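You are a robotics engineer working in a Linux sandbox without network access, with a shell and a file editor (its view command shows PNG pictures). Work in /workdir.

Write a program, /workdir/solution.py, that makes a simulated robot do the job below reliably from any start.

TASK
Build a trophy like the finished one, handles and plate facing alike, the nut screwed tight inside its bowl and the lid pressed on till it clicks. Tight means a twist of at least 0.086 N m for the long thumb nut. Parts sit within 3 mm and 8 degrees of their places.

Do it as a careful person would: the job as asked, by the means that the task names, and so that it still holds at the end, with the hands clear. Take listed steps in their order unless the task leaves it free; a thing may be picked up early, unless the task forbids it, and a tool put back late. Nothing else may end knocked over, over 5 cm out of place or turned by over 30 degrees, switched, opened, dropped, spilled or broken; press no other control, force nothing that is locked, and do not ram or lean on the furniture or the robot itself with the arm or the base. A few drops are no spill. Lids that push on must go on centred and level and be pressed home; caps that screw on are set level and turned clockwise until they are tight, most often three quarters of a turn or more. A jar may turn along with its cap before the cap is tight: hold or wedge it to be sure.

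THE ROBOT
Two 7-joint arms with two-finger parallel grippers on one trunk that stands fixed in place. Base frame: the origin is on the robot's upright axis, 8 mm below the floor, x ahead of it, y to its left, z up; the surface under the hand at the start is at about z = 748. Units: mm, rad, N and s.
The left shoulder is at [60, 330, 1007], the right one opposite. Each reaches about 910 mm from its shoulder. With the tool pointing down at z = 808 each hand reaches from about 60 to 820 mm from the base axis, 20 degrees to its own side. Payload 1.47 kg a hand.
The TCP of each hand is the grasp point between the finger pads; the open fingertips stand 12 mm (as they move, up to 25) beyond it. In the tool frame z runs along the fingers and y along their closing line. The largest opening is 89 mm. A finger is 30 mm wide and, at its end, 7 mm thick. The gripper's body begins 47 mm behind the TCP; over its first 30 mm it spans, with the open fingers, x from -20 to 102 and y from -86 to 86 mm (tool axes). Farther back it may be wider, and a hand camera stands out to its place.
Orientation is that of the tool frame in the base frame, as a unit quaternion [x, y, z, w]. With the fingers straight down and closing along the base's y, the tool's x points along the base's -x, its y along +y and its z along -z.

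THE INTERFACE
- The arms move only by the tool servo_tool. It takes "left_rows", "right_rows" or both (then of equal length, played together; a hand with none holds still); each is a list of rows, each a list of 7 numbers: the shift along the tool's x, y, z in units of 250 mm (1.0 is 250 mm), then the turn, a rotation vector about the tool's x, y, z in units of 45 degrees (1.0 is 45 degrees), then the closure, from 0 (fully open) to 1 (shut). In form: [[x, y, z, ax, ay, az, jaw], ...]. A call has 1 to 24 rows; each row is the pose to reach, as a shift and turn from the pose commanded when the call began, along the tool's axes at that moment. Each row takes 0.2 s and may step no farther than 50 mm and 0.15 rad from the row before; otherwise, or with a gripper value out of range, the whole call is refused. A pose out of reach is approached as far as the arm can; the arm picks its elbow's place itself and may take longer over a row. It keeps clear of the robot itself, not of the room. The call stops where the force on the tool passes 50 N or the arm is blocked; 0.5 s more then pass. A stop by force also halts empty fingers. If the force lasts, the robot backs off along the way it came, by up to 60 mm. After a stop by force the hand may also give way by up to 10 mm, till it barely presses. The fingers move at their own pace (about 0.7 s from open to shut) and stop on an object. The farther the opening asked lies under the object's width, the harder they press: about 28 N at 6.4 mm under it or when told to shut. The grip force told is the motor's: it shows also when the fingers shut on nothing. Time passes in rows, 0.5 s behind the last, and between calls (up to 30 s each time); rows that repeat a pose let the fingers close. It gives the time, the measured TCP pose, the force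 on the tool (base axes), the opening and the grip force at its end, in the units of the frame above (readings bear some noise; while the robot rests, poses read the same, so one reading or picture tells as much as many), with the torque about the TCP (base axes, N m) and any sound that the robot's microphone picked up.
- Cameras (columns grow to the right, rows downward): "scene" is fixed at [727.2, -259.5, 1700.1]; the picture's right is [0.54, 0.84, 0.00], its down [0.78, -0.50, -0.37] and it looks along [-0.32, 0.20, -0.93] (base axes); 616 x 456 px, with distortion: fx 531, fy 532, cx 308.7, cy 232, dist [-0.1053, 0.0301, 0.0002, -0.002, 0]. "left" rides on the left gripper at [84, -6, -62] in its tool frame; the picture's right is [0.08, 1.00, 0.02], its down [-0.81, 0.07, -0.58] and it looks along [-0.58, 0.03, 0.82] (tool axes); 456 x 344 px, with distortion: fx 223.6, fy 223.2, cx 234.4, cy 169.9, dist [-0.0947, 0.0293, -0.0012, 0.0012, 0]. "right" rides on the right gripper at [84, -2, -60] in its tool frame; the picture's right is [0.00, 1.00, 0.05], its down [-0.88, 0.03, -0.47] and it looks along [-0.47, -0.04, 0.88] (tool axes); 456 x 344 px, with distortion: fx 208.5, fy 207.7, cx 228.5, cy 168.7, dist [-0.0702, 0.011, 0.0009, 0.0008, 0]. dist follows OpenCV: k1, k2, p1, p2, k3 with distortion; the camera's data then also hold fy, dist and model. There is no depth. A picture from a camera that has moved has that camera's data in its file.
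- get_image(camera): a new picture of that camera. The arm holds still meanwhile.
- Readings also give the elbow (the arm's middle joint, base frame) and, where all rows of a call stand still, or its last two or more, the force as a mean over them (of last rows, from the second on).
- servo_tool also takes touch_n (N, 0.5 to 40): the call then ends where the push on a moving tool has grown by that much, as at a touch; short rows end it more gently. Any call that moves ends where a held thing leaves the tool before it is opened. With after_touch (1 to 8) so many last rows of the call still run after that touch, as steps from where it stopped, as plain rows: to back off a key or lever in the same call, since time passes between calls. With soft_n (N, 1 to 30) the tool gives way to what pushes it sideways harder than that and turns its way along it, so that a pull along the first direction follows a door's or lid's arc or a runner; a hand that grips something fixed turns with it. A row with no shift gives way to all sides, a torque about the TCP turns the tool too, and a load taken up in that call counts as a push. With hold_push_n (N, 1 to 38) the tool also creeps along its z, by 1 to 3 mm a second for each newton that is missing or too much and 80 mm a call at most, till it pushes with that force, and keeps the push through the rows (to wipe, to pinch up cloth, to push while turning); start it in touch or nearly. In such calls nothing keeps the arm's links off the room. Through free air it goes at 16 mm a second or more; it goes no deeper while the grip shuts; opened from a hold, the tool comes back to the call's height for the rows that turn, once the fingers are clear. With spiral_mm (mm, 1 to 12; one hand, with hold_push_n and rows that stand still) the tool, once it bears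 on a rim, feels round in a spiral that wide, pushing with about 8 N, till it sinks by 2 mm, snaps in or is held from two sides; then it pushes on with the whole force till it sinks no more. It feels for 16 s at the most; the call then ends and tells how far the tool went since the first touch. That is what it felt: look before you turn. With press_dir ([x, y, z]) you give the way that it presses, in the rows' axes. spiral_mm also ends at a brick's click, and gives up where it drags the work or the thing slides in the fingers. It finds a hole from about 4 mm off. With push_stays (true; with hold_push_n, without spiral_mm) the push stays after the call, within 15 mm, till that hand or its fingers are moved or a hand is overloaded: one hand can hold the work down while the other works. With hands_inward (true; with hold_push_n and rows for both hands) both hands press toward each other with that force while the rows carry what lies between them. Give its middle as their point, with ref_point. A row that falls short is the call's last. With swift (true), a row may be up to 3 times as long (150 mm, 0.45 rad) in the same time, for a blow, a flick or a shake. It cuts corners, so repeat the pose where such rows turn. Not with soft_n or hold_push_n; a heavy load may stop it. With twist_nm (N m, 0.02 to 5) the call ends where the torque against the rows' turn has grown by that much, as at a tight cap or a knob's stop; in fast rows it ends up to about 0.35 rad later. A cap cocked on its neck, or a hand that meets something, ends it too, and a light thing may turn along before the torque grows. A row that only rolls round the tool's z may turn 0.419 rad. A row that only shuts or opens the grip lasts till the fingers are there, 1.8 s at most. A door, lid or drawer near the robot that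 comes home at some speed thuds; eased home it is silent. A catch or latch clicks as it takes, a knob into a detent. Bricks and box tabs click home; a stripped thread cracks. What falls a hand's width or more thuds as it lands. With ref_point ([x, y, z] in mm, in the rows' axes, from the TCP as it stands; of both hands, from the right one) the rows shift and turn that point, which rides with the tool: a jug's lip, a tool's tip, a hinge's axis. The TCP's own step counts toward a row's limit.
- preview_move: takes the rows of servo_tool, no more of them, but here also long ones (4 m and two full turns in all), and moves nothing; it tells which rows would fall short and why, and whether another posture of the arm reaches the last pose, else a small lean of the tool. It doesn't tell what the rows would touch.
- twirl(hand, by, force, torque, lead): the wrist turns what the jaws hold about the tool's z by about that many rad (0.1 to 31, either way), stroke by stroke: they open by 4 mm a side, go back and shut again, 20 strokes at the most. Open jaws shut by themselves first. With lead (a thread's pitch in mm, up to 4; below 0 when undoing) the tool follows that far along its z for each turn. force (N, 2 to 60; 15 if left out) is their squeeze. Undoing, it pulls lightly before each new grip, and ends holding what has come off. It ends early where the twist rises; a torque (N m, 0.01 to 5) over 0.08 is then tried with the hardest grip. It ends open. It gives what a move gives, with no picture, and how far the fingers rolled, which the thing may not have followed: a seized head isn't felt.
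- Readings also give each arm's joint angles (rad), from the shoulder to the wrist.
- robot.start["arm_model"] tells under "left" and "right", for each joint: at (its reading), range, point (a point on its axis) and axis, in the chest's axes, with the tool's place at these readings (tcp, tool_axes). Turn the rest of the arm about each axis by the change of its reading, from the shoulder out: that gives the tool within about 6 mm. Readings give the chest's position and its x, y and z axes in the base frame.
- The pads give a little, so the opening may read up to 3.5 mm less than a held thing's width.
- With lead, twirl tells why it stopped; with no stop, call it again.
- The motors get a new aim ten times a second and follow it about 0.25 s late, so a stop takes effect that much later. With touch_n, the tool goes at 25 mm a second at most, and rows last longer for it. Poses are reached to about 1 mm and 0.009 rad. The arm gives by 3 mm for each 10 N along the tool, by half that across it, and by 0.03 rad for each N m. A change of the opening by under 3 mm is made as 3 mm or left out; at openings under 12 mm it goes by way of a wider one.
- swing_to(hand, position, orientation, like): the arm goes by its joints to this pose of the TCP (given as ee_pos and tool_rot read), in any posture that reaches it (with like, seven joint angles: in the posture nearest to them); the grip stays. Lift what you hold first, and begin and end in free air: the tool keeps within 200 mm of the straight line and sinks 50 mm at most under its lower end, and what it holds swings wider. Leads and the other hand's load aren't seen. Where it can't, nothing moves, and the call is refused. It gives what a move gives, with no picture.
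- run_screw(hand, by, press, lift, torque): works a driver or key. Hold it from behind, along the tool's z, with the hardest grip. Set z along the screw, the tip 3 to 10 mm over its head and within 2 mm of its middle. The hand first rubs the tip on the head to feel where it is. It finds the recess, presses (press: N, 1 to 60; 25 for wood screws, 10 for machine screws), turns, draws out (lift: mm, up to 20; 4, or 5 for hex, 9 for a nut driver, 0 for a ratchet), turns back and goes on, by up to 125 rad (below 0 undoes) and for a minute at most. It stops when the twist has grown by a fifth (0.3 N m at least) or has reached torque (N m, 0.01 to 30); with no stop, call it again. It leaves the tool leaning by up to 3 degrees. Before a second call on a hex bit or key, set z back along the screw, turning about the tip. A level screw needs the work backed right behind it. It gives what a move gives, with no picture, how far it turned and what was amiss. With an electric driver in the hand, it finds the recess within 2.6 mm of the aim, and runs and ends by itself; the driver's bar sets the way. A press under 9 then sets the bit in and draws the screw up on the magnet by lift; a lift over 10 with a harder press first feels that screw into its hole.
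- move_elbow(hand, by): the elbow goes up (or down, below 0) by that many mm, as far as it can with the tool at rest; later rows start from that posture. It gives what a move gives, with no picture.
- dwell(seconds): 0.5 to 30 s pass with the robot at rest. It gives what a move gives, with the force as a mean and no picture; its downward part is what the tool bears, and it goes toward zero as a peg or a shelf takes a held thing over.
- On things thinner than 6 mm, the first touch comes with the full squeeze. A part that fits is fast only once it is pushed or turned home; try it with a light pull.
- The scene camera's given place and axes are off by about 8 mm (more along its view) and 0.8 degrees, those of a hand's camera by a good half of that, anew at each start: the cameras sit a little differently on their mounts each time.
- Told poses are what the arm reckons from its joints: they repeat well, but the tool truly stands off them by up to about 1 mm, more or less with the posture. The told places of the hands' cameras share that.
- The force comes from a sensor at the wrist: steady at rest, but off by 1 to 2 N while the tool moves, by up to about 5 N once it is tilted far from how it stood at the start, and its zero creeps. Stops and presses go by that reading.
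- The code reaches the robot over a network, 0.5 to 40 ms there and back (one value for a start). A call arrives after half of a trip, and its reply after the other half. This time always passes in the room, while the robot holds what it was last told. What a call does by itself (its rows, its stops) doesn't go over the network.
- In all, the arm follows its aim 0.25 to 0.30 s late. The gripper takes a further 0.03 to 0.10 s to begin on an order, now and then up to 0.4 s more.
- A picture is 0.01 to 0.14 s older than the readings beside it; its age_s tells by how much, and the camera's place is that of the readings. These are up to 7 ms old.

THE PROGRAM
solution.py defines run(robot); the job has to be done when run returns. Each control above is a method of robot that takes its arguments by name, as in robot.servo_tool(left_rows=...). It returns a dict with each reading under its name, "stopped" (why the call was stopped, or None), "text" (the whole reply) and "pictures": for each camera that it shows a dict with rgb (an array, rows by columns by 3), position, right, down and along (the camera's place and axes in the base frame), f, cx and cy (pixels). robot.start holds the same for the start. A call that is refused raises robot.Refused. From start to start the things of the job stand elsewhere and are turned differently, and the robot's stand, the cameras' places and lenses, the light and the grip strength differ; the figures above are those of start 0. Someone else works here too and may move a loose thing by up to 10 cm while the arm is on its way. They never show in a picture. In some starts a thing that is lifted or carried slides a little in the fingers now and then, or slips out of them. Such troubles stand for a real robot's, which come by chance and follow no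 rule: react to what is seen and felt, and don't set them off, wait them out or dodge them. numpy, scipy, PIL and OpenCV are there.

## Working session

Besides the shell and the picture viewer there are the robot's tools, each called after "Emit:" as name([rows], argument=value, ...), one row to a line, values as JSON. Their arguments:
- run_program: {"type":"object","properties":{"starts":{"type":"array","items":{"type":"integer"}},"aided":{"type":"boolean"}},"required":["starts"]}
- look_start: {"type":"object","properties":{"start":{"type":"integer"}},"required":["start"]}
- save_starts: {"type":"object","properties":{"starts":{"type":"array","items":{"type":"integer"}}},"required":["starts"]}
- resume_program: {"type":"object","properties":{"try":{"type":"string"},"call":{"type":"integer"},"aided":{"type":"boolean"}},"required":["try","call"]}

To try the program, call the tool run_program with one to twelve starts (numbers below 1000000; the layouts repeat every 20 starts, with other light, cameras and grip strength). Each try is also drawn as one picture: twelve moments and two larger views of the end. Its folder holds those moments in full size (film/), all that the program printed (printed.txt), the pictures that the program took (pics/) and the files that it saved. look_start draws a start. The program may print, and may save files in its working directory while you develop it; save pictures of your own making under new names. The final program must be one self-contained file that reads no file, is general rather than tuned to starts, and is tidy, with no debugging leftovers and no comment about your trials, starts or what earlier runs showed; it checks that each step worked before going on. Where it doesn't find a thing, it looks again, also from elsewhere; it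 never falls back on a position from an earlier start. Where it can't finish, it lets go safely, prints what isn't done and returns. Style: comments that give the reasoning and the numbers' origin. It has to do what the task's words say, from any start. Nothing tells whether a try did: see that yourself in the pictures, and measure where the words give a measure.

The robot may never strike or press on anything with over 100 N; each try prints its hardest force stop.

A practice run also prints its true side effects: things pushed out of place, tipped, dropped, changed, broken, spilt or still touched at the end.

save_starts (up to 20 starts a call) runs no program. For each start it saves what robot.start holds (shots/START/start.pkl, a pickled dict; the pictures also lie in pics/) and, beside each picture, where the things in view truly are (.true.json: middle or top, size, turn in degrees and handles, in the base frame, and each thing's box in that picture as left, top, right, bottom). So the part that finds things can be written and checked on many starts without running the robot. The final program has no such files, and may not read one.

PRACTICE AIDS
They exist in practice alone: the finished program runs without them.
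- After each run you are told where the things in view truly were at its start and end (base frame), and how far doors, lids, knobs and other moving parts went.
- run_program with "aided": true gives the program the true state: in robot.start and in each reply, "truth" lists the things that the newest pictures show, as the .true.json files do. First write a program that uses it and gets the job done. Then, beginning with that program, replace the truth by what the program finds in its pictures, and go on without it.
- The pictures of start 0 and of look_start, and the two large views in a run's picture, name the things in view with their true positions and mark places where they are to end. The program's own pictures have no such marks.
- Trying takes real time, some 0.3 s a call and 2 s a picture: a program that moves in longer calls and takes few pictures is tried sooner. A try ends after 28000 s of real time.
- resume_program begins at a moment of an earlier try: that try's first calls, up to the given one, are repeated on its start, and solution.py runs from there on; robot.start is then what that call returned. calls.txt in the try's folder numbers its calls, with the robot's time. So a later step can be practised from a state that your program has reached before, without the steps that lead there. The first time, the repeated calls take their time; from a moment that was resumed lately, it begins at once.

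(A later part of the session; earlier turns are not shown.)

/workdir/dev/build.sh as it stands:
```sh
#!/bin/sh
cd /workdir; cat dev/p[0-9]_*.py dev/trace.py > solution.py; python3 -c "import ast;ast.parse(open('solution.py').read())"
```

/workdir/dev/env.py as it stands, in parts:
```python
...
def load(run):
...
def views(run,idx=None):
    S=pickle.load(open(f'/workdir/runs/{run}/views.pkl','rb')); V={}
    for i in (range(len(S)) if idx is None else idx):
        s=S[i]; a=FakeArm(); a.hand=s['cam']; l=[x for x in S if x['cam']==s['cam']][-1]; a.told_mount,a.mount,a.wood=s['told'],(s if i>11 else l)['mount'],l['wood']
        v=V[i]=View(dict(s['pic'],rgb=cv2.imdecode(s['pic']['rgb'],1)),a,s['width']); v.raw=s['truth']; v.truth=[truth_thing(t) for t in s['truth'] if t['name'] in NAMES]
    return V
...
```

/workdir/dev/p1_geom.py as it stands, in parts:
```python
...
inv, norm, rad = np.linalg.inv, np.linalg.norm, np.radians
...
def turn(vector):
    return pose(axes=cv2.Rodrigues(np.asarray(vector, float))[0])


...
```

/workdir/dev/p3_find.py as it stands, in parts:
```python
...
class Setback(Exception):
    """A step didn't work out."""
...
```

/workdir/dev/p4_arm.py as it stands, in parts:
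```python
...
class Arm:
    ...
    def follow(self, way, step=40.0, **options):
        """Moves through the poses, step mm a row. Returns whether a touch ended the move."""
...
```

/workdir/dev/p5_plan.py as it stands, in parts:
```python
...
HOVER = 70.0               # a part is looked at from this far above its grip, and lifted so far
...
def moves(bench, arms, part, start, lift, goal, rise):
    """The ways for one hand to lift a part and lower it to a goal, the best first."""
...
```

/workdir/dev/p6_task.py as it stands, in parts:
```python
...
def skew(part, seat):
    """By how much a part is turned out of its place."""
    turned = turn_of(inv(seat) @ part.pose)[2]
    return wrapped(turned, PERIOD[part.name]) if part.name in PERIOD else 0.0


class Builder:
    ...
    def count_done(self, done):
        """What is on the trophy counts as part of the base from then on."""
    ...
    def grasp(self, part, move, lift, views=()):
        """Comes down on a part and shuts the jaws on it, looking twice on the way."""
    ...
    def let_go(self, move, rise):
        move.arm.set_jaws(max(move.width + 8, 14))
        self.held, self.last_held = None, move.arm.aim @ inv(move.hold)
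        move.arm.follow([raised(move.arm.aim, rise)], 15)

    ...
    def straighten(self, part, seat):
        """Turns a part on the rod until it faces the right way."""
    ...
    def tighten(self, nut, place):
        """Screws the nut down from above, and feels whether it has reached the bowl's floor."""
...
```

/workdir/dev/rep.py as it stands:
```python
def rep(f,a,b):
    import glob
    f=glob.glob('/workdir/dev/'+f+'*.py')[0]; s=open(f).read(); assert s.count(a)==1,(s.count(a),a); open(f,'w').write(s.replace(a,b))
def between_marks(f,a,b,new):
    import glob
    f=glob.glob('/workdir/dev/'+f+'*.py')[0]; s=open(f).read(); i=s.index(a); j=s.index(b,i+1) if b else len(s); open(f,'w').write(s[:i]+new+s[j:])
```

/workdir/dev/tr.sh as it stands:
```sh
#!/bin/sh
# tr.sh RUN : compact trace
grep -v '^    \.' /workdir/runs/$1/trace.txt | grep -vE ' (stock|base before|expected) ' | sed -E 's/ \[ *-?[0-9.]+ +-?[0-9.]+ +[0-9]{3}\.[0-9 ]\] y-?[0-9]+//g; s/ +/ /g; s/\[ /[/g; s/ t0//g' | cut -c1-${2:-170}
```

Emit:
run_program(starts=[162,167,168,169,171,173,174,175,177,178,179,183], aided=true)

```text
start 162: the program ran to its end; ended at 680 s after 283 calls; force stops 0; side effects: none; picture: runs/035_start162/film.png
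truly, at the start (base frame, mm): marble trophy base middle [471.0, 63.0, 822.0], turned -14.0 degrees; trophy plate middle [550.0, -146.0, 768.0], turned 159.0 degrees; trophy plinth middle [520.0, -60.0, 759.0], turned 112.0 degrees; trophy collar middle [433.0, -104.0, 756.0], turned 148.0 degrees; trophy column middle [478.0, -148.0, 773.0], turned -103.0 degrees; trophy collar middle [328.0, 307.0, 756.0], turned -75.0 degrees; trophy stem middle [343.0, 235.0, 764.0], turned -14.0 degrees; trophy bowl middle [414.0, 288.0, 770.0], turned 147.0 degrees; long thumb nut middle [379.0, 194.0, 760.0], turned 56.0 degrees; star lid middle [539.0, -295.0, 778.0], turned 101.0 degrees; blue trophy parts tray middle [390.0, 258.0, 755.0], turned -81.0 degrees; finished trophy middle [443.0, 509.0, 857.0], turned -93.0 degrees; greeting card middle [652.0, 431.0, 749.0], turned -57.0 degrees; red trophy parts tray middle [499.0, -127.0, 757.0], turned -74.0 degrees; award card middle [712.0, 151.0, 750.0], turned -75.0 degrees; award card middle [712.0, 151.0, 749.0], turned -77.0 degrees
truly, at the end (base frame, mm): marble trophy base middle [471.0, 63.0, 822.0], turned -14.0 degrees; trophy plate middle [462.0, 22.0, 794.0], turned -13.0 degrees; trophy plinth middle [474.0, 76.0, 785.0], turned -14.0 degrees; trophy collar middle [474.0, 77.0, 796.0], turned 19.0 degrees; trophy column middle [474.0, 77.0, 821.0], turned 135.0 degrees; trophy collar middle [475.0, 76.0, 846.0], turned -92.0 degrees; trophy stem middle [474.0, 76.0, 862.0], turned -14.0 degrees; trophy bowl middle [475.0, 76.0, 892.0], turned -10.0 degrees; long thumb nut middle [475.0, 77.0, 905.0], turned -60.0 degrees; star lid middle [475.0, 76.0, 934.0], turned -14.0 degrees; finished trophy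 middle [443.0, 509.0, 857.0], turned -93.0 degrees; blue trophy parts tray middle [390.0, 258.0, 755.0], turned -81.0 degrees
truly, parts that move: glue gun stand switch turns from -12 (shut) to 12 (open) degrees: -12 at the start, -12 to -12 on the way, -12 at the end
The trophy is built: the nut is tight and the lid has clicked.
clock 680 real 1428 pics 55

start 167: the program ran to its end; ended at 650 s after 269 calls; force stops 0; side effects: none; picture: runs/035_start167/film.png
truly, at the start (base frame, mm): marble trophy base middle [568.0, 40.0, 817.0], turned -172.0 degrees; trophy plate middle [543.0, -117.0, 763.0], turned 172.0 degrees; trophy plinth middle [554.0, -172.0, 754.0], turned 71.0 degrees; trophy collar middle [645.0, -170.0, 751.0], turned 164.0 degrees; trophy column middle [626.0, -114.0, 768.0], turned 177.0 degrees; trophy collar middle [608.0, 207.0, 751.0], turned 176.0 degrees; trophy stem middle [627.0, 270.0, 759.0], turned -150.0 degrees; trophy bowl middle [524.0, 234.0, 765.0], turned 161.0 degrees; long thumb nut middle [556.0, 303.0, 755.0], turned 69.0 degrees; star lid middle [610.0, -301.0, 774.0], turned 24.0 degrees; blue trophy parts tray middle [581.0, 264.0, 750.0], turned 80.0 degrees; red trophy parts tray middle [592.0, -140.0, 752.0], turned 93.0 degrees; finished trophy middle [648.0, 514.0, 852.0], turned -102.0 degrees; paint brush middle [726.0, -155.0, 749.0], turned 86.0 degrees; paint brush middle [751.0, -123.0, 749.0], turned 86.0 degrees
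truly, at the end (base frame, mm): marble trophy base middle [569.0, 40.0, 817.0], turned -172.0 degrees; trophy plate middle [564.0, 82.0, 789.0], turned -172.0 degrees; trophy plinth middle [571.0, 26.0, 780.0], turned 98.0 degrees; trophy collar middle [572.0, 27.0, 841.0], turned 70.0 degrees; trophy column middle [572.0, 27.0, 816.0], turned 103.0 degrees; trophy collar middle [572.0, 27.0, 791.0], turned -104.0 degrees; trophy stem middle [572.0, 27.0, 857.0], turned 91.0 degrees; trophy bowl middle [572.0, 26.0, 887.0], turned -172.0 degrees; long thumb nut middle [571.0, 27.0, 900.0], turned 53.0 degrees; star lid middle [572.0, 26.0, 929.0], turned 9.0 degrees
The trophy is built: the nut is tight and the lid has clicked.
clock 650 real 1421 pics 53

start 168: the program ran to its end; ended at 744 s after 309 calls; force stops 0; side effects: none; picture: runs/035_start168/film.png
truly, at the start (base frame, mm): marble trophy base middle [545.0, -130.0, 810.0], turned 159.0 degrees; trophy plate middle [555.0, 18.0, 755.0], turned -165.0 degrees; trophy plinth middle [551.0, 128.0, 746.0], turned 72.0 degrees; trophy collar middle [477.0, 132.0, 743.0], turned 94.0 degrees; trophy column middle [455.0, 67.0, 760.0], turned -116.0 degrees; trophy collar middle [399.0, -243.0, 743.0], turned 140.0 degrees; trophy stem middle [374.0, -316.0, 751.0], turned -71.0 degrees; trophy bowl middle [473.0, -240.0, 757.0], turned -141.0 degrees; long thumb nut middle [427.0, -372.0, 747.0], turned 180.0 degrees; star lid middle [419.0, -479.0, 766.0], turned 175.0 degrees; blue trophy parts tray middle [426.0, -303.0, 742.0], turned -97.0 degrees; red trophy parts tray middle [517.0, 85.0, 744.0], turned -102.0 degrees; paint brush middle [568.0, -373.0, 741.0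], turned 91.0 degrees; finished trophy middle [574.0, 284.0, 844.0], turned -130.0 degrees; paint brush middle [603.0, -362.0, 741.0], turned 82.0 degrees
truly, at the end (base frame, mm): marble trophy base middle [540.0, -127.0, 810.0], turned 155.0 degrees; trophy plate middle [557.0, -89.0, 781.0], turned 155.0 degrees; trophy plinth middle [534.0, -140.0, 772.0], turned 66.0 degrees; trophy collar middle [535.0, -140.0, 833.0], turned -93.0 degrees; trophy column middle [535.0, -140.0, 808.0], turned 146.0 degrees; trophy collar middle [535.0, -140.0, 783.0], turned 149.0 degrees; trophy stem middle [535.0, -140.0, 849.0], turned -73.0 degrees; trophy bowl middle [535.0, -140.0, 879.0], turned -26.0 degrees; long thumb nut middle [534.0, -140.0, 892.0], turned 86.0 degrees; star lid middle [535.0, -140.0, 922.0], turned 155.0 degrees; blunt pencil middle [500.0, -609.0, 739.0], turned 53.0 degrees; blue trophy parts tray middle [426.0, -303.0, 742.0], turned -97.0 degrees
truly, parts that move: glue gun stand switch turns from -12 (shut) to 12 (open) degrees: -12 at the start, -12 to -12 on the way, -12 at the end
Setback with the collar: the collar isn't where it was
The trophy is built: the nut is tight and the lid has clicked.
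clock 744 real 1559 pics 68

start 169: the program ran to its end; ended at 662 s after 279 calls; force stops 0; side effects: none; picture: runs/035_start169/film.png
truly, at the start (base frame, mm): marble trophy base middle [569.0, -12.0, 817.0], turned 134.0 degrees; trophy plate middle [569.0, 169.0, 762.0], turned 87.0 degrees; trophy plinth middle [631.0, 241.0, 753.0], turned 118.0 degrees; trophy collar middle [558.0, 274.0, 750.0], turned 71.0 degrees; trophy column middle [517.0, 221.0, 767.0], turned -132.0 degrees; trophy collar middle [476.0, -148.0, 750.0], turned 87.0 degrees; trophy stem middle [491.0, -198.0, 758.0], turned 51.0 degrees; trophy bowl middle [557.0, -150.0, 764.0], turned 127.0 degrees; long thumb nut middle [479.0, -377.0, 750.0], turned 122.0 degrees; star lid middle [532.0, -253.0, 777.0], turned 85.0 degrees; blue trophy parts tray middle [511.0, -209.0, 749.0], turned -86.0 degrees; paint brush middle [647.0, -254.0, 748.0], turned 80.0 degrees; paint brush middle [672.0, -258.0, 748.0], turned 83.0 degrees; red trophy parts tray middle [563.0, 216.0, 751.0], turned -121.0 degrees; wooden door plaque middle [766.0, -206.0, 748.0], turned 84.0 degrees
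truly, at the end (base frame, mm): marble trophy base middle [570.0, -12.0, 817.0], turned 133.0 degrees; trophy plate middle [600.0, 17.0, 788.0], turned 133.0 degrees; trophy plinth middle [560.0, -22.0, 779.0], turned 42.0 degrees; trophy collar middle [559.0, -22.0, 840.0], turned -96.0 degrees; trophy column middle [559.0, -21.0, 815.0], turned -8.0 degrees; trophy collar middle [559.0, -21.0, 790.0], turned -154.0 degrees; trophy stem middle [559.0, -21.0, 856.0], turned -148.0 degrees; trophy bowl middle [559.0, -21.0, 886.0], turned 129.0 degrees; long thumb nut middle [559.0, -21.0, 899.0], turned 101.0 degrees; star lid middle [559.0, -21.0, 929.0], turned 133.0 degrees; blunt pencil middle [558.0, -494.0, 746.0], turned 81.0 degrees; finished trophy middle [607.0, 440.0, 851.0], turned -68.0 degrees
truly, parts that move: sharpener crank turns from 0 (shut) to 360 (open) degrees: -0 at the start, -0 to -0 on the way, -0 at the end
The trophy is built: the nut is tight and the lid has clicked.
clock 662 real 1460 pics 53

start 171: the program ran to its end; ended at 713 s after 311 calls; force stops 0; side effects: none; picture: runs/035_start171/film.png
truly, at the start (base frame, mm): marble trophy base middle [548.0, -127.0, 806.0], turned -1.0 degrees; trophy plate middle [625.0, -394.0, 752.0], turned -11.0 degrees; trophy plinth middle [624.0, -292.0, 743.0], turned -85.0 degrees; trophy collar middle [562.0, -267.0, 740.0], turned 96.0 degrees; trophy column middle [560.0, -354.0, 757.0], turned 39.0 degrees; trophy collar middle [531.0, 133.0, 740.0], turned -96.0 degrees; trophy stem middle [515.0, 78.0, 748.0], turned 60.0 degrees; trophy bowl middle [616.0, 138.0, 754.0], turned 70.0 degrees; long thumb nut middle [601.0, -500.0, 740.0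], turned 112.0 degrees; star lid middle [594.0, 8.0, 766.0], turned -34.0 degrees; blue trophy parts tray middle [572.0, 73.0, 739.0], turned -97.0 degrees; red trophy parts tray middle [592.0, -329.0, 741.0], turned -97.0 degrees; finished trophy middle [601.0, 338.0, 841.0], turned -108.0 degrees; blunt pencil middle [667.0, -658.0, 735.0], turned 67.0 degrees; paint brush middle [716.0, -364.0, 737.0], turned 89.0 degrees; blunt pencil middle [731.0, -641.0, 735.0], turned 83.0 degrees
truly, at the end (base frame, mm): marble trophy base middle [548.0, -127.0, 806.0], turned -1.0 degrees; trophy plate middle [547.0, -169.0, 778.0], turned -1.0 degrees; trophy plinth middle [548.0, -113.0, 769.0], turned -91.0 degrees; trophy collar middle [548.0, -114.0, 780.0], turned 12.0 degrees; trophy column middle [548.0, -113.0, 805.0], turned -9.0 degrees; trophy collar middle [549.0, -113.0, 830.0], turned -79.0 degrees; trophy stem middle [549.0, -113.0, 846.0], turned 179.0 degrees; trophy bowl middle [549.0, -114.0, 876.0], turned -1.0 degrees; long thumb nut middle [548.0, -113.0, 889.0], turned -113.0 degrees; star lid middle [549.0, -114.0, 918.0], turned 179.0 degrees
Setback with the nut: the nut isn't where it was
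The trophy is built: the nut is tight and the lid has clicked.
clock 713 real 1482 pics 67

start 173: the program ran to its end; ended at 781 s after 321 calls; force stops 0; side effects: none; picture: runs/035_start173/film.png
truly, at the start (base frame, mm): marble trophy base middle [609.0, -8.0, 817.0], turned 75.0 degrees; trophy plate middle [497.0, -158.0, 762.0], turned 77.0 degrees; trophy plinth middle [514.0, -286.0, 753.0], turned -29.0 degrees; trophy collar middle [595.0, -245.0, 750.0], turned -144.0 degrees; trophy column middle [586.0, -184.0, 767.0], turned 142.0 degrees; trophy collar middle [508.0, 141.0, 750.0], turned -164.0 degrees; trophy stem middle [549.0, 224.0, 758.0], turned 166.0 degrees; trophy bowl middle [442.0, 180.0, 764.0], turned 167.0 degrees; long thumb nut middle [610.0, -334.0, 750.0], turned 29.0 degrees; star lid middle [482.0, 260.0, 777.0], turned 91.0 degrees; red trophy parts tray middle [544.0, -218.0, 751.0], turned 99.0 degrees; blue trophy parts tray middle [509.0, 216.0, 749.0], turned 76.0 degrees; paint brush middle [710.0, -273.0, 748.0], turned 102.0 degrees; blunt pencil middle [709.0, -519.0, 746.0], turned 93.0 degrees; paint brush middle [732.0, -224.0, 748.0], turned 96.0 degrees
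truly, at the end (base frame, mm): marble trophy base middle [609.0, -8.0, 817.0], turned 75.0 degrees; trophy plate middle [649.0, -19.0, 788.0], turned 74.0 degrees; trophy plinth middle [595.0, -5.0, 779.0], turned -15.0 degrees; trophy collar middle [595.0, -4.0, 790.0], turned 171.0 degrees; trophy column middle [595.0, -4.0, 815.0], turned -143.0 degrees; trophy collar middle [595.0, -4.0, 840.0], turned -164.0 degrees; trophy stem middle [595.0, -5.0, 856.0], turned 0.0 degrees; trophy bowl middle [595.0, -5.0, 886.0], turned 74.0 degrees; star lid middle [595.0, -5.0, 929.0], turned -105.0 degrees; finished trophy middle [557.0, 394.0, 851.0], turned -104.0 degrees
Setback with the column: the column isn't where it was
The trophy is built: the nut is tight and the lid has clicked.
clock 781 real 1586 pics 70

start 174: the program ran to its end; ended at 663 s after 278 calls; force stops 0; side effects: none; picture: runs/035_start174/film.png
truly, at the start (base frame, mm): marble trophy base middle [501.0, 15.0, 818.0], turned -128.0 degrees; trophy plate middle [442.0, -238.0, 764.0], turned 13.0 degrees; trophy plinth middle [488.0, -148.0, 755.0], turned -154.0 degrees; trophy collar middle [415.0, -74.0, 752.0], turned 51.0 degrees; trophy column middle [376.0, -163.0, 769.0], turned 25.0 degrees; trophy collar middle [406.0, 315.0, 752.0], turned -26.0 degrees; trophy stem middle [429.0, 233.0, 760.0], turned -30.0 degrees; trophy bowl middle [479.0, 270.0, 766.0], turned 134.0 degrees; long thumb nut middle [430.0, 190.0, 768.0], turned -11.0 degrees; star lid middle [509.0, 178.0, 778.0], turned -100.0 degrees; red trophy parts tray middle [437.0, -162.0, 753.0], turned -117.0 degrees; paint brush middle [587.0, -186.0, 749.0], turned 83.0 degrees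; paint brush middle [626.0, -170.0, 749.0], turned 88.0 degrees; blue trophy parts tray middle [459.0, 239.0, 751.0], turned -83.0 degrees; blunt pencil middle [516.0, -416.0, 747.0], turned 124.0 degrees; blunt pencil middle [592.0, -458.0, 747.0], turned 82.0 degrees
truly, at the end (base frame, mm): marble trophy base middle [501.0, 15.0, 818.0], turned -128.0 degrees; trophy plate middle [468.0, 41.0, 790.0], turned -128.0 degrees; trophy plinth middle [512.0, 6.0, 781.0], turned -129.0 degrees; trophy collar middle [512.0, 6.0, 842.0], turned -11.0 degrees; trophy column middle [512.0, 6.0, 817.0], turned -100.0 degrees; trophy collar middle [512.0, 6.0, 792.0], turned 29.0 degrees; trophy stem middle [512.0, 6.0, 858.0], turned -165.0 degrees; trophy bowl middle [512.0, 6.0, 887.0], turned 52.0 degrees; star lid middle [512.0, 6.0, 930.0], turned 52.0 degrees; finished trophy middle [526.0, 493.0, 852.0], turned -101.0 degrees; blunt pencil middle [516.0, -416.0, 747.0], turned 124.0 degrees
truly, parts that move: glue gun stand switch turns from -12 (shut) to 12 (open) degrees: -12 at the start, -12 to -12 on the way, -12 at the end; shavings drawer slides from 0 (shut) to 60 (open) mm: 0 at the start, 0 to 0 on the way, 0 at the end; sharpener crank turns from 0 (shut) to 360 (open) degrees: -0 at the start, -0 to -0 on the way, -0 at the end
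The trophy is built: the nut is tight and the lid has clicked.
clock 664 real 1402 pics 53

start 175: the program ran to its end; ended at 706 s after 300 calls; force stops 0; side effects: none; picture: runs/035_start175/film.png
truly, at the start (base frame, mm): marble trophy base middle [567.0, 127.0, 820.0], turned 139.0 degrees; trophy plate middle [445.0, -40.0, 765.0], turned -16.0 degrees; trophy plinth middle [458.0, -129.0, 756.0], turned 76.0 degrees; trophy collar middle [526.0, -126.0, 753.0], turned 95.0 degrees; trophy column middle [522.0, -68.0, 770.0], turned -128.0 degrees; trophy collar middle [523.0, 277.0, 753.0], turned 129.0 degrees; trophy stem middle [491.0, 335.0, 761.0], turned -57.0 degrees; trophy bowl middle [426.0, 261.0, 767.0], turned -147.0 degrees; long thumb nut middle [614.0, -251.0, 753.0], turned 167.0 degrees; star lid middle [524.0, -264.0, 776.0], turned 40.0 degrees; red trophy parts tray middle [496.0, -95.0, 754.0], turned 91.0 degrees; paint brush middle [654.0, -102.0, 751.0], turned 91.0 degrees; paint brush middle [694.0, -90.0, 751.0], turned 102.0 degrees; blue trophy parts tray middle [472.0, 320.0, 752.0], turned 104.0 degrees; blunt pencil middle [697.0, -353.0, 749.0], turned 121.0 degrees; ink pad middle [787.0, -202.0, 753.0], turned 84.0 degrees
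truly, at the end (base frame, mm): marble trophy base middle [567.0, 127.0, 820.0], turned 139.0 degrees; trophy plate middle [594.0, 159.0, 791.0], turned 139.0 degrees; trophy plinth middle [557.0, 116.0, 782.0], turned -131.0 degrees; trophy collar middle [557.0, 117.0, 843.0], turned 168.0 degrees; trophy column middle [557.0, 117.0, 818.0], turned 83.0 degrees; trophy collar middle [557.0, 117.0, 793.0], turned 168.0 degrees; trophy stem middle [557.0, 116.0, 859.0], turned 82.0 degrees; trophy bowl middle [558.0, 116.0, 889.0], turned 139.0 degrees; long thumb nut middle [557.0, 116.0, 902.0], turned 129.0 degrees; star lid middle [558.0, 116.0, 932.0], turned -40.0 degrees; finished trophy middle [493.0, 603.0, 854.0], turned -95.0 degrees; blue trophy parts tray middle [472.0, 320.0, 752.0], turned 104.0 degrees
truly, parts that move: glue gun stand switch turns from -12 (shut) to 12 (open) degrees: -12 at the start, -12 to -12 on the way, -12 at the end
The trophy is built: the nut is tight and the lid has clicked.
clock 706 real 1470 pics 57

start 177: the program ran to its end; ended at 655 s after 275 calls; force stops 0; side effects: none; picture: runs/035_start177/film.png
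truly, at the start (base frame, mm): marble trophy base middle [563.0, -82.0, 820.0], turned -114.0 degrees; trophy plate middle [556.0, 91.0, 766.0], turned -76.0 degrees; trophy plinth middle [558.0, 184.0, 757.0], turned -5.0 degrees; trophy collar middle [472.0, 171.0, 754.0], turned 75.0 degrees; trophy column middle [512.0, 97.0, 771.0], turned -180.0 degrees; trophy collar middle [397.0, -211.0, 754.0], turned -109.0 degrees; trophy stem middle [384.0, -267.0, 762.0], turned 85.0 degrees; trophy bowl middle [457.0, -246.0, 768.0], turned -77.0 degrees; long thumb nut middle [425.0, -348.0, 758.0], turned 148.0 degrees; star lid middle [471.0, -447.0, 777.0], turned -153.0 degrees; red trophy parts tray middle [538.0, 133.0, 755.0], turned -82.0 degrees; blue trophy parts tray middle [441.0, -273.0, 753.0], turned -98.0 degrees; paint brush middle [634.0, -355.0, 752.0], turned 81.0 degrees; finished trophy middle [655.0, 376.0, 855.0], turned -113.0 degrees; paint brush middle [663.0, -327.0, 752.0], turned 84.0 degrees
truly, at the end (base frame, mm): marble trophy base middle [563.0, -82.0, 820.0], turned -114.0 degrees; trophy plate middle [524.0, -65.0, 792.0], turned -115.0 degrees; trophy plinth middle [576.0, -88.0, 783.0], turned -114.0 degrees; trophy collar middle [576.0, -87.0, 794.0], turned 167.0 degrees; trophy column middle [577.0, -87.0, 819.0], turned 90.0 degrees; trophy collar middle [576.0, -88.0, 844.0], turned 140.0 degrees; trophy stem middle [576.0, -87.0, 860.0], turned 174.0 degrees; trophy bowl middle [577.0, -87.0, 890.0], turned -115.0 degrees; long thumb nut middle [576.0, -87.0, 903.0], turned 94.0 degrees; star lid middle [577.0, -87.0, 933.0], turned -115.0 degrees
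The trophy is built: the nut is tight and the lid has clicked.
clock 655 real 1394 pics 53

start 178: the program ran to its end; ended at 854 s after 365 calls; force stops 0; side effects: none; picture: runs/035_start178/film.png
truly, at the start (base frame, mm): marble trophy base middle [696.0, -94.0, 824.0], turned -59.0 degrees; trophy plate middle [502.0, -249.0, 769.0], turned -82.0 degrees; trophy plinth middle [497.0, -341.0, 760.0], turned 11.0 degrees; trophy collar middle [587.0, -351.0, 757.0], turned 92.0 degrees; trophy column middle [574.0, -218.0, 774.0], turned 178.0 degrees; trophy collar middle [656.0, 10.0, 757.0], turned -73.0 degrees; trophy stem middle [671.0, 114.0, 765.0], turned -34.0 degrees; trophy bowl middle [582.0, 62.0, 771.0], turned 114.0 degrees; long thumb nut middle [566.0, -477.0, 757.0], turned 120.0 degrees; star lid middle [585.0, 145.0, 784.0], turned -63.0 degrees; red trophy parts tray middle [538.0, -274.0, 758.0], turned 92.0 degrees; blue trophy parts tray middle [622.0, 101.0, 756.0], turned 75.0 degrees; paint brush middle [695.0, -357.0, 755.0], turned 83.0 degrees
truly, at the end (base frame, mm): marble trophy base middle [682.0, -121.0, 824.0], turned -59.0 degrees; trophy plate middle [646.0, -143.0, 795.0], turned -58.0 degrees; trophy plinth middle [695.0, -114.0, 786.0], turned -149.0 degrees; trophy collar middle [695.0, -114.0, 797.0], turned -5.0 degrees; trophy column middle [695.0, -114.0, 822.0], turned 36.0 degrees; trophy collar middle [694.0, -114.0, 847.0], turned -119.0 degrees; trophy stem middle [695.0, -114.0, 863.0], turned -156.0 degrees; trophy bowl middle [695.0, -114.0, 893.0], turned -60.0 degrees; star lid middle [695.0, -114.0, 936.0], turned 121.0 degrees
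Setback with the column: the column isn't where it was
The trophy is built: the nut is tight and the lid has clicked.
clock 854 real 1621 pics 77

start 179: the program ran to its end; ended at 774 s after 325 calls; force stops 0; side effects: none; picture: runs/035_start179/film.png
truly, at the start (base frame, mm): marble trophy base middle [629.0, 160.0, 812.0], turned 53.0 degrees; trophy plate middle [591.0, -9.0, 758.0], turned -150.0 degrees; trophy plinth middle [600.0, -121.0, 749.0], turned 15.0 degrees; trophy collar middle [668.0, -91.0, 746.0], turned 113.0 degrees; trophy column middle [666.0, -25.0, 763.0], turned 60.0 degrees; trophy collar middle [595.0, 328.0, 746.0], turned 158.0 degrees; trophy stem middle [576.0, 391.0, 754.0], turned 169.0 degrees; trophy bowl middle [501.0, 317.0, 760.0], turned -13.0 degrees; long thumb nut middle [564.0, 445.0, 750.0], turned -22.0 degrees; star lid middle [648.0, -218.0, 769.0], turned 34.0 degrees; red trophy parts tray middle [631.0, -63.0, 747.0], turned 103.0 degrees; blue trophy parts tray middle [543.0, 356.0, 745.0], turned 105.0 degrees; paint brush middle [752.0, -59.0, 744.0], turned 97.0 degrees; paint brush middle [788.0, -52.0, 744.0], turned 98.0 degrees
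truly, at the end (base frame, mm): marble trophy base middle [630.0, 161.0, 812.0], turned 53.0 degrees; trophy plate middle [664.0, 136.0, 784.0], turned 53.0 degrees; trophy plinth middle [619.0, 170.0, 775.0], turned -37.0 degrees; trophy collar middle [618.0, 169.0, 786.0], turned 70.0 degrees; trophy column middle [619.0, 169.0, 811.0], turned 115.0 degrees; trophy collar middle [619.0, 169.0, 836.0], turned -148.0 degrees; trophy stem middle [618.0, 169.0, 852.0], turned -145.0 degrees; trophy bowl middle [618.0, 169.0, 882.0], turned 52.0 degrees; long thumb nut middle [618.0, 169.0, 895.0], turned -116.0 degrees; star lid middle [618.0, 169.0, 925.0], turned 53.0 degrees; finished trophy middle [556.0, 614.0, 847.0], turned -24.0 degrees
truly, parts that move: sharpener crank turns from 0 (shut) to 360 (open) degrees: -0 at the start, -0 to -0 on the way, -0 at the end
Setback with the lid: the lid isn't where it was
The trophy is built: the nut is tight and the lid has clicked.
clock 774 real 1539 pics 70

start 183: the program ran to its end; ended at 768 s after 353 calls; force stops 0; side effects: none; picture: runs/035_start183/film.png
truly, at the start (base frame, mm): marble trophy base middle [489.0, -22.0, 808.0], turned 56.0 degrees; trophy plate middle [561.0, 132.0, 754.0], turned -178.0 degrees; trophy plinth middle [585.0, 246.0, 745.0], turned -167.0 degrees; trophy collar middle [515.0, 227.0, 742.0], turned -12.0 degrees; trophy column middle [503.0, 161.0, 759.0], turned -114.0 degrees; trophy collar middle [489.0, -156.0, 742.0], turned 25.0 degrees; trophy stem middle [466.0, -250.0, 750.0], turned -5.0 degrees; trophy bowl middle [560.0, -184.0, 756.0], turned 128.0 degrees; long thumb nut middle [522.0, -390.0, 742.0], turned 167.0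 degrees; star lid middle [533.0, -318.0, 769.0], turned -102.0 degrees; blue trophy parts tray middle [517.0, -241.0, 741.0], turned -102.0 degrees; red trophy parts tray middle [539.0, 188.0, 743.0], turned -100.0 degrees; paint brush middle [639.0, -262.0, 740.0], turned 85.0 degrees; paint brush middle [664.0, -264.0, 740.0], turned 88.0 degrees; finished trophy middle [638.0, 430.0, 843.0], turned -106.0 degrees; wooden door plaque middle [782.0, -263.0, 740.0], turned 76.0 degrees
truly, at the end (base frame, mm): marble trophy base middle [490.0, -22.0, 808.0], turned 56.0 degrees; trophy plate middle [525.0, -45.0, 780.0], turned 56.0 degrees; trophy plinth middle [479.0, -15.0, 771.0], turned -34.0 degrees; trophy collar middle [479.0, -14.0, 782.0], turned -135.0 degrees; trophy column middle [479.0, -14.0, 807.0], turned -61.0 degrees; trophy collar middle [479.0, -14.0, 832.0], turned -8.0 degrees; trophy stem middle [478.0, -14.0, 848.0], turned -71.0 degrees; trophy bowl middle [478.0, -14.0, 878.0], turned 56.0 degrees; long thumb nut middle [478.0, -14.0, 891.0], turned 104.0 degrees; star lid middle [478.0, -14.0, 921.0], turned -124.0 degrees
truly, parts that move: glue gun stand switch turns from -12 (shut) to 12 (open) degrees: -12 at the start, -12 to -12 on the way, -12 at the end; shavings drawer slides from 0 (shut) to 60 (open) mm: 0 at the start, 0 to 0 on the way, 0 at the end
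Setback with the nut: the nut isn't where it was
The trophy is built: the nut is tight and the lid has clicked.
clock 768 real 1531 pics 72
```

```bash
cd /workdir; export OMP_NUM_THREADS=1 OPENBLAS_NUM_THREADS=1; for r in runs/035_*; do sh dev/tr.sh $(basename $r) 110 | grep -E "spiral|sideways|SETBACK|False|PUSHED|NEARER|RELAY|HAND" | sed "s/^/$(basename $r | cut -c10-) /"; done; cat > dev/t44.py <<'EOF'
"true turn of bowl / plinth against the base, picture by picture"
import pickle,sys,glob
for run in sys.argv[1:]:
    S=pickle.load(open(f'{run}/views.pkl','rb')); out=[]; b=None
    for i,s in enumerate(S):
        T={t['name']:t for t in s['truth']}
        b=T.get('marble trophy base',b); w=T.get('trophy bowl'); p=T.get('trophy plinth')
        if b and w and w['centre'][2]>850: out.append(f"{i}:{(w['yaw']-b['yaw']+90)%180-90:.0f}")
    print(run[5:],*out)
EOF
python3 dev/t44.py runs/03[2-5]_*
```

```text
168 259 #31 SETBACK the collar isn't where it was
168 394 #46 spiral [-3.9, 2.4, -0.8]
168 399 #47 base <base 0.56 E[-0.1 -0.5 -0.7] dy0> PUSHED
171 377 #43 SETBACK the nut isn't where it was
173 212 #26 SETBACK the column isn't where it was
173 455 #56 RELAY [422.2 -49.1 749.7] right
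178 44 #11 NEARER [-17.5 -30.3 0. ] [30. 30. 30. 30. 27.4 21.3] 5
178 286 #32 SETBACK the column isn't where it was
179 366 #43 RELAY [498.6 32.7 744. ] left
179 661 #53 SETBACK the lid isn't where it was
183 437 #48 SETBACK the nut isn't where it was
183 755 #70 sideways True [0.4 -0.8 -0.7] [-1. 0.5 0.4]
032_start120 43:0 44:0 45:0 46:0 47:0 48:0 49:0 50:0 51:0 52:0 53:0 54:0 55:0 56:0 57:0
032_start121 44:0 45:-1 46:-1 47:-1 48:-1 49:-1 50:-1 51:0 52:0 53:0 54:0 55:0 56:0 57:0
032_start122 41:-1 42:0 43:0 44:0 45:0 46:0 47:0 48:0 49:0 50:0 51:0 52:0 53:0 54:0
032_start123 40:0 41:0 42:0 43:0 44:0 45:0 46:0 47:0 48:0 49:0 50:0 51:0 52:0 53:0
032_start124 56:0 57:0 58:0 59:0 60:0 61:0 62:0 63:0 64:0 65:0 66:0 67:0 68:0 69:0
032_start126 42:-1 43:-1 44:-1 45:-1 46:-1 47:-1 48:-1 49:-1 50:-1 51:-1 52:-1 53:-1
032_start130 40:-1 41:-1 42:-1 43:-1 44:-1 45:-1 46:-1 47:-1 48:-1 49:-1 50:-1 51:-1 52:-1 53:-1
032_start132 42:0 43:-1 44:-1 45:-1 46:-1 47:-1 48:-1 49:-1 50:-1 51:-1 52:-1 53:-1 54:-1 55:-1
032_start134 40:0 41:0 42:0 43:0 44:0 45:0 46:-2 47:-2 48:-2 49:-2 50:-2 51:-2 52:-2 53:-2 54:-2 55:-2 56:-2 57:-2 58:-2 59:-2 60:-2 61:-2 62:-2 63:-2 64:-2 65:-2 66:-2 67:-2 68:-2 69:-2 70:-2 71:-2 72:-2 73:-2 74:-2 75:-2 76:-2 77:-2 78:-2 79:-2 80:-2 81:-2 82:-2 83:-2 84:-2 85:-2 86:-2 87:-2 88:-2 89:-2 90:-2 91:-2 92:-2 93:-2 94:-2 95:-2 96:-2 97:-2 98:-2 99:-2 100:-2 101:-2 102:-2 103:-2 104:-2 105:-2 106:-2 107:-2 108:-2 109:-2 110:-2 111:-2 112:-2 113:-2 114:-2 115:-2 116:-2 117:-2 118:-2 119:-2 120:-2 121:-2 122:-2 123:-2 124:-2 125:-2 126:-2 127:-2 128:-2 129:-2 130:-2 131:-2 132:-2 133:-2 134:-2 135:-2 136:-2 137:-2 138:-2 139:-2 140:-2 141:-2 142:-2 143:-2 144:-2 145:-2 146:-2 147:-2 148:-2 149:-2 150:-2 151:-2 152:-2 153:-2 154:-2 155:-2 156:-2 157:-2 158:-2 159:-2 160:-2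 161:-2 162:-2 163:-2 164:-2 165:-2 166:-2
032_start135 40:0 41:0 42:0 43:0 44:0 45:0 46:0 47:-1 48:-1 49:-1 50:-1 51:-1 52:-1 53:-1
032_start136 42:0 43:0 44:0 45:0 46:0 47:0 48:0 49:0 50:0 51:0 52:0 53:0 54:0 55:0
032_start138 47:0 48:0 49:0 50:0 51:0 52:0 53:0 54:0 55:0 56:-1 57:-1 58:-1 59:-1 60:-1
033_start134 40:0 41:0 42:0 43:0 44:0 45:1 46:1 47:0 48:0 49:0 50:0
033_start140 42:-6 43:-6 44:-6 45:-6 46:0 47:0 48:0 49:0 50:0 51:0 52:0 53:0 54:-1 55:-1 56:-1 57:-1
033_start145 54:0 55:0 56:0 57:0 58:0 59:0 60:0 61:0 62:0 63:0 64:0 65:0 66:0 67:0 68:0 69:0 70:0 71:0 72:0 73:0 74:0 75:0 76:0 77:0 78:-1 79:-1 80:-1 81:-1 82:-1 83:-1 84:-1 85:-1 86:-1 87:-1 88:-1 89:-1 90:-1 91:-1 92:-1 93:-1 94:-1 95:-1 96:-1 97:-1 98:-1 99:-1 100:-1 101:-1 102:-1 103:-1 104:-1 105:-1 106:-1 107:-1 108:-1 109:-1 110:-1 111:-1 112:-1 113:-1 114:-1 115:-1 116:-1 117:-1 118:-1 119:-1 120:-1 121:-1 122:-1 123:-1 124:-1 125:-1 126:-1 127:-1 128:-1 129:-1 130:-1 131:-1 132:-1 133:-1 134:-1 135:-1 136:-1 137:-1 138:-1 139:-1 140:-1 141:-1 142:-1 143:-1 144:-1 145:-1 146:-1 147:-1 148:-1 149:-1 150:-1 151:-1 152:-1 153:-1 154:-1 155:-1 156:-1 157:-1 158:-1 159:-1 160:-1 161:-1 162:-1 163:-1 164:-1 165:-1 166:-1 167:-1 168:-1 169:-1 170:-1 171:-1 172:-1 173:-1 174:-1 175:-1 176:-1 177:-1 178:-1 179:-1 180:-1 181:-1 182:-1 183:-1 184:-1 185:-1 186:-1 187:-1 188:-1 189:-1 190:-1 191:-1 192:-1
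033_start147 40:-5 41:-5 42:-5 43:-5 44:0 45:0 46:0 47:0 48:0 49:0 50:0 51:0 52:-1 53:-1 54:-1 55:-1
033_start148 40:1 41:0 42:0 43:0 44:0 45:0 46:0 47:0 48:0 49:0 50:0 51:0 52:0
033_start149 40:9 41:7 42:7 43:7 44:0 45:0 46:0 47:0 48:0 49:0 50:0 51:0 52:-1 53:-1 54:-1 55:0
033_start151 40:0 41:1 42:1 43:1 44:1 45:1 46:1 47:0 48:0 49:-1 50:-1 51:-1 52:0
033_start153 40:0 41:0 42:0 43:0 44:0 45:0 46:0 47:0 48:0 49:0 50:0 51:0 52:0 53:0 54:0 55:0 56:0 57:0 58:0 59:0 60:0 61:0 62:0 63:-1 64:-1 65:-1 66:-1 67:-1 68:-1
033_start154 42:0 43:-1 44:-1 45:-1 46:-1 47:-1 48:-1 49:-1 50:-1 51:-1 52:-1
033_start157 40:0 41:0 42:0 43:0 44:0 45:0 46:0 47:0 48:0 49:0 50:0 51:0 52:0
033_start159 40:0 41:0 42:0 43:0 44:0 45:0 46:0 47:0 48:0 49:0 50:0 51:0 52:0 53:0 54:0 55:0 56:0
034_start145 40:9 41:9 42:9 43:9 44:-1 45:-1 46:-1 47:-1 48:-1 49:-1 50:0 51:0 52:-1 53:-1 54:-1 55:-1
034_start160 40:-4 41:-5 42:-5 43:-5 44:-1 45:-1 46:-1 47:-1 48:-1 49:-1 50:-1 51:-1 52:-1 53:-1 54:-1 55:-1
034_start161 45:-1 46:-1 47:-1 48:-1 49:-1 50:-1 51:-1 52:-1 53:-1 54:-1 55:-1 56:-1 57:-1 58:-1 59:-1 60:-1 61:-1 62:-1 63:-1 64:-1 65:-1 66:-1 67:-1 68:-1 69:-1 70:-1 71:-1
034_start162 41:0 42:0 43:0 44:0 45:0 46:0 47:0 48:0 49:0 50:0 51:0 52:0 53:-1 54:-1 55:-1 56:-1 57:-1 58:-1 59:-1 60:-1 61:-1 62:-1 63:-1 64:-1 65:-1 66:-1 67:-1
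034_start163 55:1 56:1 57:1 58:1 59:1 60:1 61:1 62:0 63:0 64:0 65:0 66:0 67:0
034_start164 53:1 54:0 55:0 56:0 57:0 58:0 59:0 60:-1 61:-1 62:-1 63:-1 64:-1 65:-1
034_start165 43:1 44:1 45:1 46:1 47:1 48:1 49:1 50:1 51:1 52:1 53:1 54:1 55:0
034_start166 42:6 43:6 44:6 45:6 46:0 47:0 48:0 49:0 50:0 51:0 52:-1 53:-1 54:-1 55:-1
034_start170 40:-1 41:-1 42:-1 43:-1 44:-1 45:-1 46:-1 47:-1 48:-1 49:-1 50:-1 51:-1 52:-1
034_start172 42:8 43:8 44:8 45:8 46:1 47:1 48:1 49:1 50:1 51:1 52:1 53:1 54:1 55:1 56:0 57:0 58:0 59:0 60:0 61:1
034_start176 56:0 57:1 58:1 59:1 60:1 61:1 62:1 63:1 64:1 65:0 66:0 67:0 68:0
034_start178 66:0 67:0 68:0 69:0 70:0 71:0 72:0 73:0 74:0 75:0 76:0 77:0 78:0
035_start162 42:4 43:4 44:4 45:4 46:4 47:4 48:4 49:4 50:4 51:4 52:4 53:4 54:4
035_start167 40:0 41:0 42:0 43:0 44:0 45:0 46:0 47:0 48:0 49:0 50:0 51:0 52:0
035_start168 55:0 56:-1 57:-1 58:-1 59:-1 60:-1 61:-1 62:0 63:0 64:-1 65:-1 66:-1 67:-1
035_start169 40:0 41:0 42:0 43:0 44:0 45:0 46:0 47:0 48:0 49:-4 50:-4 51:-4 52:-4
035_start171 40:0 41:0 42:0 43:0 44:0 45:0 46:0 47:0 48:0 49:0 50:0 51:0 52:0 53:0 54:0 55:0 56:0 57:0 58:0 59:0 60:0 61:0 62:0 63:0 64:0 65:0 66:0
035_start173 53:0 54:0 55:0 56:0 57:0 58:0 59:0 60:0 61:0 62:0 63:0 64:0 65:0 66:-1 67:-1 68:-1 69:-1
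035_start174 42:0 43:0 44:0 45:0 46:0 47:0 48:0 49:0 50:0 51:0 52:0
035_start175 41:0 42:-5 43:-5 44:-5 45:0 46:0 47:0 48:0 49:0 50:0 51:1 52:1 53:0 54:0 55:0 56:0
035_start177 40:0 41:0 42:0 43:0 44:0 45:0 46:0 47:0 48:0 49:-1 50:-1 51:-1 52:-1
035_start178 61:-1 62:-6 63:-6 64:-6 65:0 66:0 67:0 68:0 69:0 70:0 71:0 72:0 73:-1 74:-1 75:-1 76:-1
035_start179 40:0 41:0 42:0 43:0 44:0 45:0 46:0 47:0 48:0 49:0 50:0 51:0 52:0 53:0 54:0 55:0 56:0 57:0 58:0 59:0 60:0 61:0 62:0 63:0 64:0 65:0 66:0 67:0 68:0 69:-1
035_start183 40:-4 41:-4 42:-4 43:-4 44:0 45:0 46:0 47:0 48:0 49:0 50:0 51:0 52:0 53:0 54:0 55:0 56:0 57:0 58:0 59:0 60:0 61:0 62:0 63:0 64:0 65:0 66:1 67:1 68:0 69:0 70:0 71:0
```

```bash
cd /workdir; awk '/placed <nut/{f=1} /MOVE <lid/{f=0} f' runs/035_start169/trace.txt | tr -s ' ' | sed 's/q\[[^]]*\]//' | cut -c1-170; echo; awk '$1>=368 && $1<=410 || ($1=="." && $2>=368 && $2<=410)' runs/035_start168/trace.txt | tr -s ' ' | sed 's/q\[[^]]*\]//' | cut -c1-150
```

```text
446 #47 placed <nut 0.80 [558.8 -21.1 905. ] y-227 t0 E[-0.2 0.9 -0. ] t0>
 . 446.9 r [ 560.2 0.1 1050.3] e[-0.1 0.5 0.3] r3 F[ 0. 0.1 -0.7] w88.7  
 . 449.8 r [ 299.8 -519.8 1099.7] e[-0.2 0.2 -0.3] r5 F[0. 0. 0.1] w88.7  
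 . 451.9 l [ 558. -22.6 1049.1] e[-0.8 -1.5 -0.9] r9 F[-0.7 0.8 -1.2] w88.7  
 . 453.1 l [559.2 -21.2 982.6] e[ 0.4 -0.1 0.7] r3 F[-0.6 0.7 -1.1] w88.7  
453 #48 base <base 0.68 [569. -12.7 816.3] y-227 t0 E[-1. -0.7 -0.7] t0 dy-0> 
 . 454.3 l [558.7 -22.4 957.9] e[-0.1 -0.1 -0. ] r4 F[ 0. 0.6 -1.1] w88.7  
 . 455.6 l [558.7 -22.4 957.9] e[-0.1 -0.1 -0. ] r4 F[ 0.1 0.8 -1.3] w0.0  
 . 457.9 l [558.6 -22.6 949.3] e[-0.2 -0.3 10.4] r4 F[ 0.2 0.8 -0.6] w0.0  ['touch_n'] ['stopped in row 9 (left hand): the force on the tool changed by as much as was ask
 . 459.2 l [558.6 -22.5 949.3] e[-0.2 -0.2 10.4] r6 F[-0.2 0.8 -0.6] w0.0  ['touch_n'] ['stopped in row 4 (left hand): the force on the tool changed by as much as was ask
459 #48 gap 6.08
 . 459.9 l [558.6 -22.4 957.6] e[-0.2 -0.1 -0.3] r4 F[-0.4 0.4 -0.7] w0.0  
 . 461.0 l [558.6 -22.4 957.6] e[-0.2 -0.1 -0.3] r4 F[-0.5 0.4 -0.5] w34.0  
 . 462.8 l [558.5 -22.1 936.4] e[-0.3 0.2 -0.6] r4 F[-0.2 1. -1.1] w34.0  ['touch_n'] 
 . 463.9 l [558.8 -22.1 936.6] e[ 0. 0.2 -0.4] r3 F[ 0.7 0.5 -1.1] w16.0  
464 #48 gripped 16.00 28.5
 . 465.4 l [558.8 -22.1 936.5] e[ 0. 0.2 -0.5] r3 F[-1.9 2.1 4.5] w16.0  ['hold_push_n'] 
 . 534.6 l [558.7 -22. 933.6] e[-0.1 0.1 -2.9] r2113 F[-0.2 0.7 -1.2] w24.3  ['fingers rolled: 20.944', 'strokes: 8']
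 . 608.6 l [558.5 -22.4 930.7] e[-0.2 -0.4 -2.9] r2649 F[-0.3 0.9 -1.1] w24.9  ['fingers rolled: 16.72', 'strokes: 8', 'stopped: the twist at the wrist rose to the torque
609 #48 twirled the twist at the wrist rose to the torque asked for [-0.3 -0.1 -0.2]
 . 609.7 l [559.5 -22.2 958.5] e[0.7 0.1 0.6] r4 F[-0.3 0.9 -0.7] w24.9  
 . 610.9 l [558.4 -21.9 958.1] e[-0.4 0.4 0.2] r4 F[-0.2 0.8 -1.1] w0.0  
 . 613.9 l [558.8 -22.3 943.4] e[ 0. -0. 4.5] r4 F[-0.6 1. -0.3] w0.0  ['touch_n'] ['stopped in row 13 (left hand): the force on the tool changed by as much as was asked;
 . 615.2 l [558.8 -22.3 943.4] e[ 0. -0. 4.5] r4 F[-0.3 0.8 -0.6] w0.0  ['touch_n'] ['stopped in row 3 (left hand): the force on the tool changed by as much as was asked;
615 #48 gap 0.18
 . 616.1 l [558.6 -22. 957.8] e[-0.2 0.3 -0.1] r4 F[-0.4 0.8 -1. ] w0.0  

 . 368.4 l [ 539.2 -144.1 907.9] e[ 0.6 -0.8 -0.1] r6 F[-3. 2.7 12.3] w40.2  ['hold_push_n'] 
368 #46 CAUGHT 54.56 54.46
 . 369.8 l [ 539.3 -144.2 906.9] e[ 0.1 -0.1 3.9] r0 F[-0.4 0. -0.3] w40.2  ['touch_n'] ['stopped in row 4 (left hand): the force on the tool changed 
 . 393.8 l [ 536.8 -140. 853.5] e[ -2.4 4.1 -53.4] r23 F[-1.1 1.5 0.9] w40.2  ['hold_push_n', 'spiral_mm'] ['the left tool went since the first touch:
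394 #46 spiral [-3.9, 2.4, -0.8]
 . 394.9 l [ 536.7 -139.9 853.5] e[-0.1 0.1 5.1] r0 F[-0.4 0.6 0.2] w40.2  ['touch_n'] ['stopped in row 2 (left hand): the force on the tool changed b
395 #46 seated [-1.9 3.4 -1. ] True
 . 395.8 l [ 536.7 -139.9 853.5] e[-0.1 0.1 0. ] r0 F[-0.1 0. 0. ] w49.1  
 . 397.5 l [ 537.1 -139.6 943. ] e[ 0.3 0.4 -0.1] r3 F[ 0.2 -0.1 0. ] w49.1  
 . 398.9 l [ 537.2 -139.6 942.9] e[ 0.4 0.4 -0.2] r3 F[0.1 0. 0.2] w88.9  
399 #47 base <base 0.56 [ 540.9 -127.5 809.3] y-204 t0 E[-0.1 -0.5 -0.7] t0 dy0> PUSHED
399 #47 placed <collar 0.30 [ 538.4 -142.2 832.9] y-200 t0 E[ 3.4 -1.2 -0.1] t0>
 . 400.2 l [ 515.1 -118.5 1050.9] e[-0.3 0.4 0.9] r4 F[0.5 0.3 0.8] w88.9  
 . 406.2 l [ 516.7 -123.3 1049.8] e[-0.4 -0.3 -0.2] r5 F[0.2 0.2 0.1] w88.9  
 . 407.6 l [ 517.2 -123.6 941. ] e[ 0.1 -0.6 2.2] r2 F[-0.1 -0.1 1.2] w88.9  
408 #48 base <base 0.64 [ 540.4 -127.2 809.3] y-204 t0 E[-0.6 -0.2 -0.7] t0 dy0> 
408 #48 placed <collar 0.80 [ 535.2 -140.4 832.9] y-204 t0 E[ 0.2 0.6 -0.1] t0>
408 #48 MOVE <stem 0.66 [ 373.4 -316.6 750.9] y0 t0 E[-0.6 -0.6 -0.1] t0> left 15.18 18.00 37
```

```bash
cd /workdir; for r in runs/03[45]_*; do sh dev/tr.sh $(basename $r) 110 | grep -B1 -E "SETBACK.*isn't where" | grep confirm | sed "s/^/$(basename $r) /"; done; cat > /tmp/e.py <<'EOF'
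import sys; sys.path.insert(0,'/workdir/dev')
from rep import *
between_marks('p6','''    def straighten(self''','''    def tighten(self''','''    def straighten(self, part, seat):
        """Turns a part on the rod to face the right way, and returns whether it did. Of the
        8 degrees allowed, most are kept for the nut, which may turn the stack along."""
        off = skew(part, seat)
        if abs(off) < rad(2.5):
            return False
        found = moves(self.bench, self.arms, part, part.pose, HOVER, part.pose @ turn(-off * Z), HOVER)
        if not found and abs(off) > rad(6):
            raise Setback(f"no hand can turn the {part.name} straight")
        for move in found[:1]:
            self.grasp(part, move, HOVER)
            straight = part.pose @ turn(-skew(part, seat) * Z) @ inv(part.pose) @ move.arm.aim
            move.arm.follow([straight], 2)
            self.let_go(move, HOVER)
        return bool(found)

''')
between_marks('p6','''        elif name in ("plinth", "bowl") and abs''','''    def free_hands''','''        elif not (name in ("plinth", "bowl") and self.straighten(part, seat)):
            if name == "nut":
                self.tighten(part, place)
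            self.count_done(self.done + 1)

''')
EOF
python3 /tmp/e.py; sh dev/build.sh; grep -hE "placed <(bowl|plinth)" runs/03[2-5]_*/trace.txt | grep -oE "(bowl|plinth) 0\.[4-9].*dy-?[0-9]+" | sed -E 's/ .*dy-?/ /' | sort | uniq -c
```

```text
034_start161 463 #48 confirm <nut 0.32 t90 E[0.4 1.1 -0.3] t90> 0.31
034_start163 242 #27 confirm <column 0.04 E[-80.4 25.3 -1.8]> 0.04
034_start164 143 #18 confirm <plinth 0.04 E[-11.4 -31.1 -1. ] dy1> 0.04
034_start176 240 #27 confirm <column 0.18 E[-59.2 6. -1. ]> 0.20
035_start168 259 #31 confirm <collar 0.09 E[-51.9 82.9 -0.1]> 0.09
035_start171 377 #43 confirm <nut 0.30 t90 E[-0.5 -0.2 -0.9] t90> 0.33
035_start173 212 #26 confirm <column 0.02 E[75.2 -2.2 -0.3]> 0.03
035_start178 286 #32 confirm <column 0.10 E[59.9 3. 0.6]> 0.12
035_start179 661 #53 confirm <lid 0.06 E[-74.6 1.7 -2.5] dy-4> 0.06
035_start183 437 #48 confirm <nut 0.03 t90 E[52.1 42.4 -0.8] t90> 0.04
     38 bowl 0
     28 bowl 1
      2 bowl 2
     47 plinth 0
```

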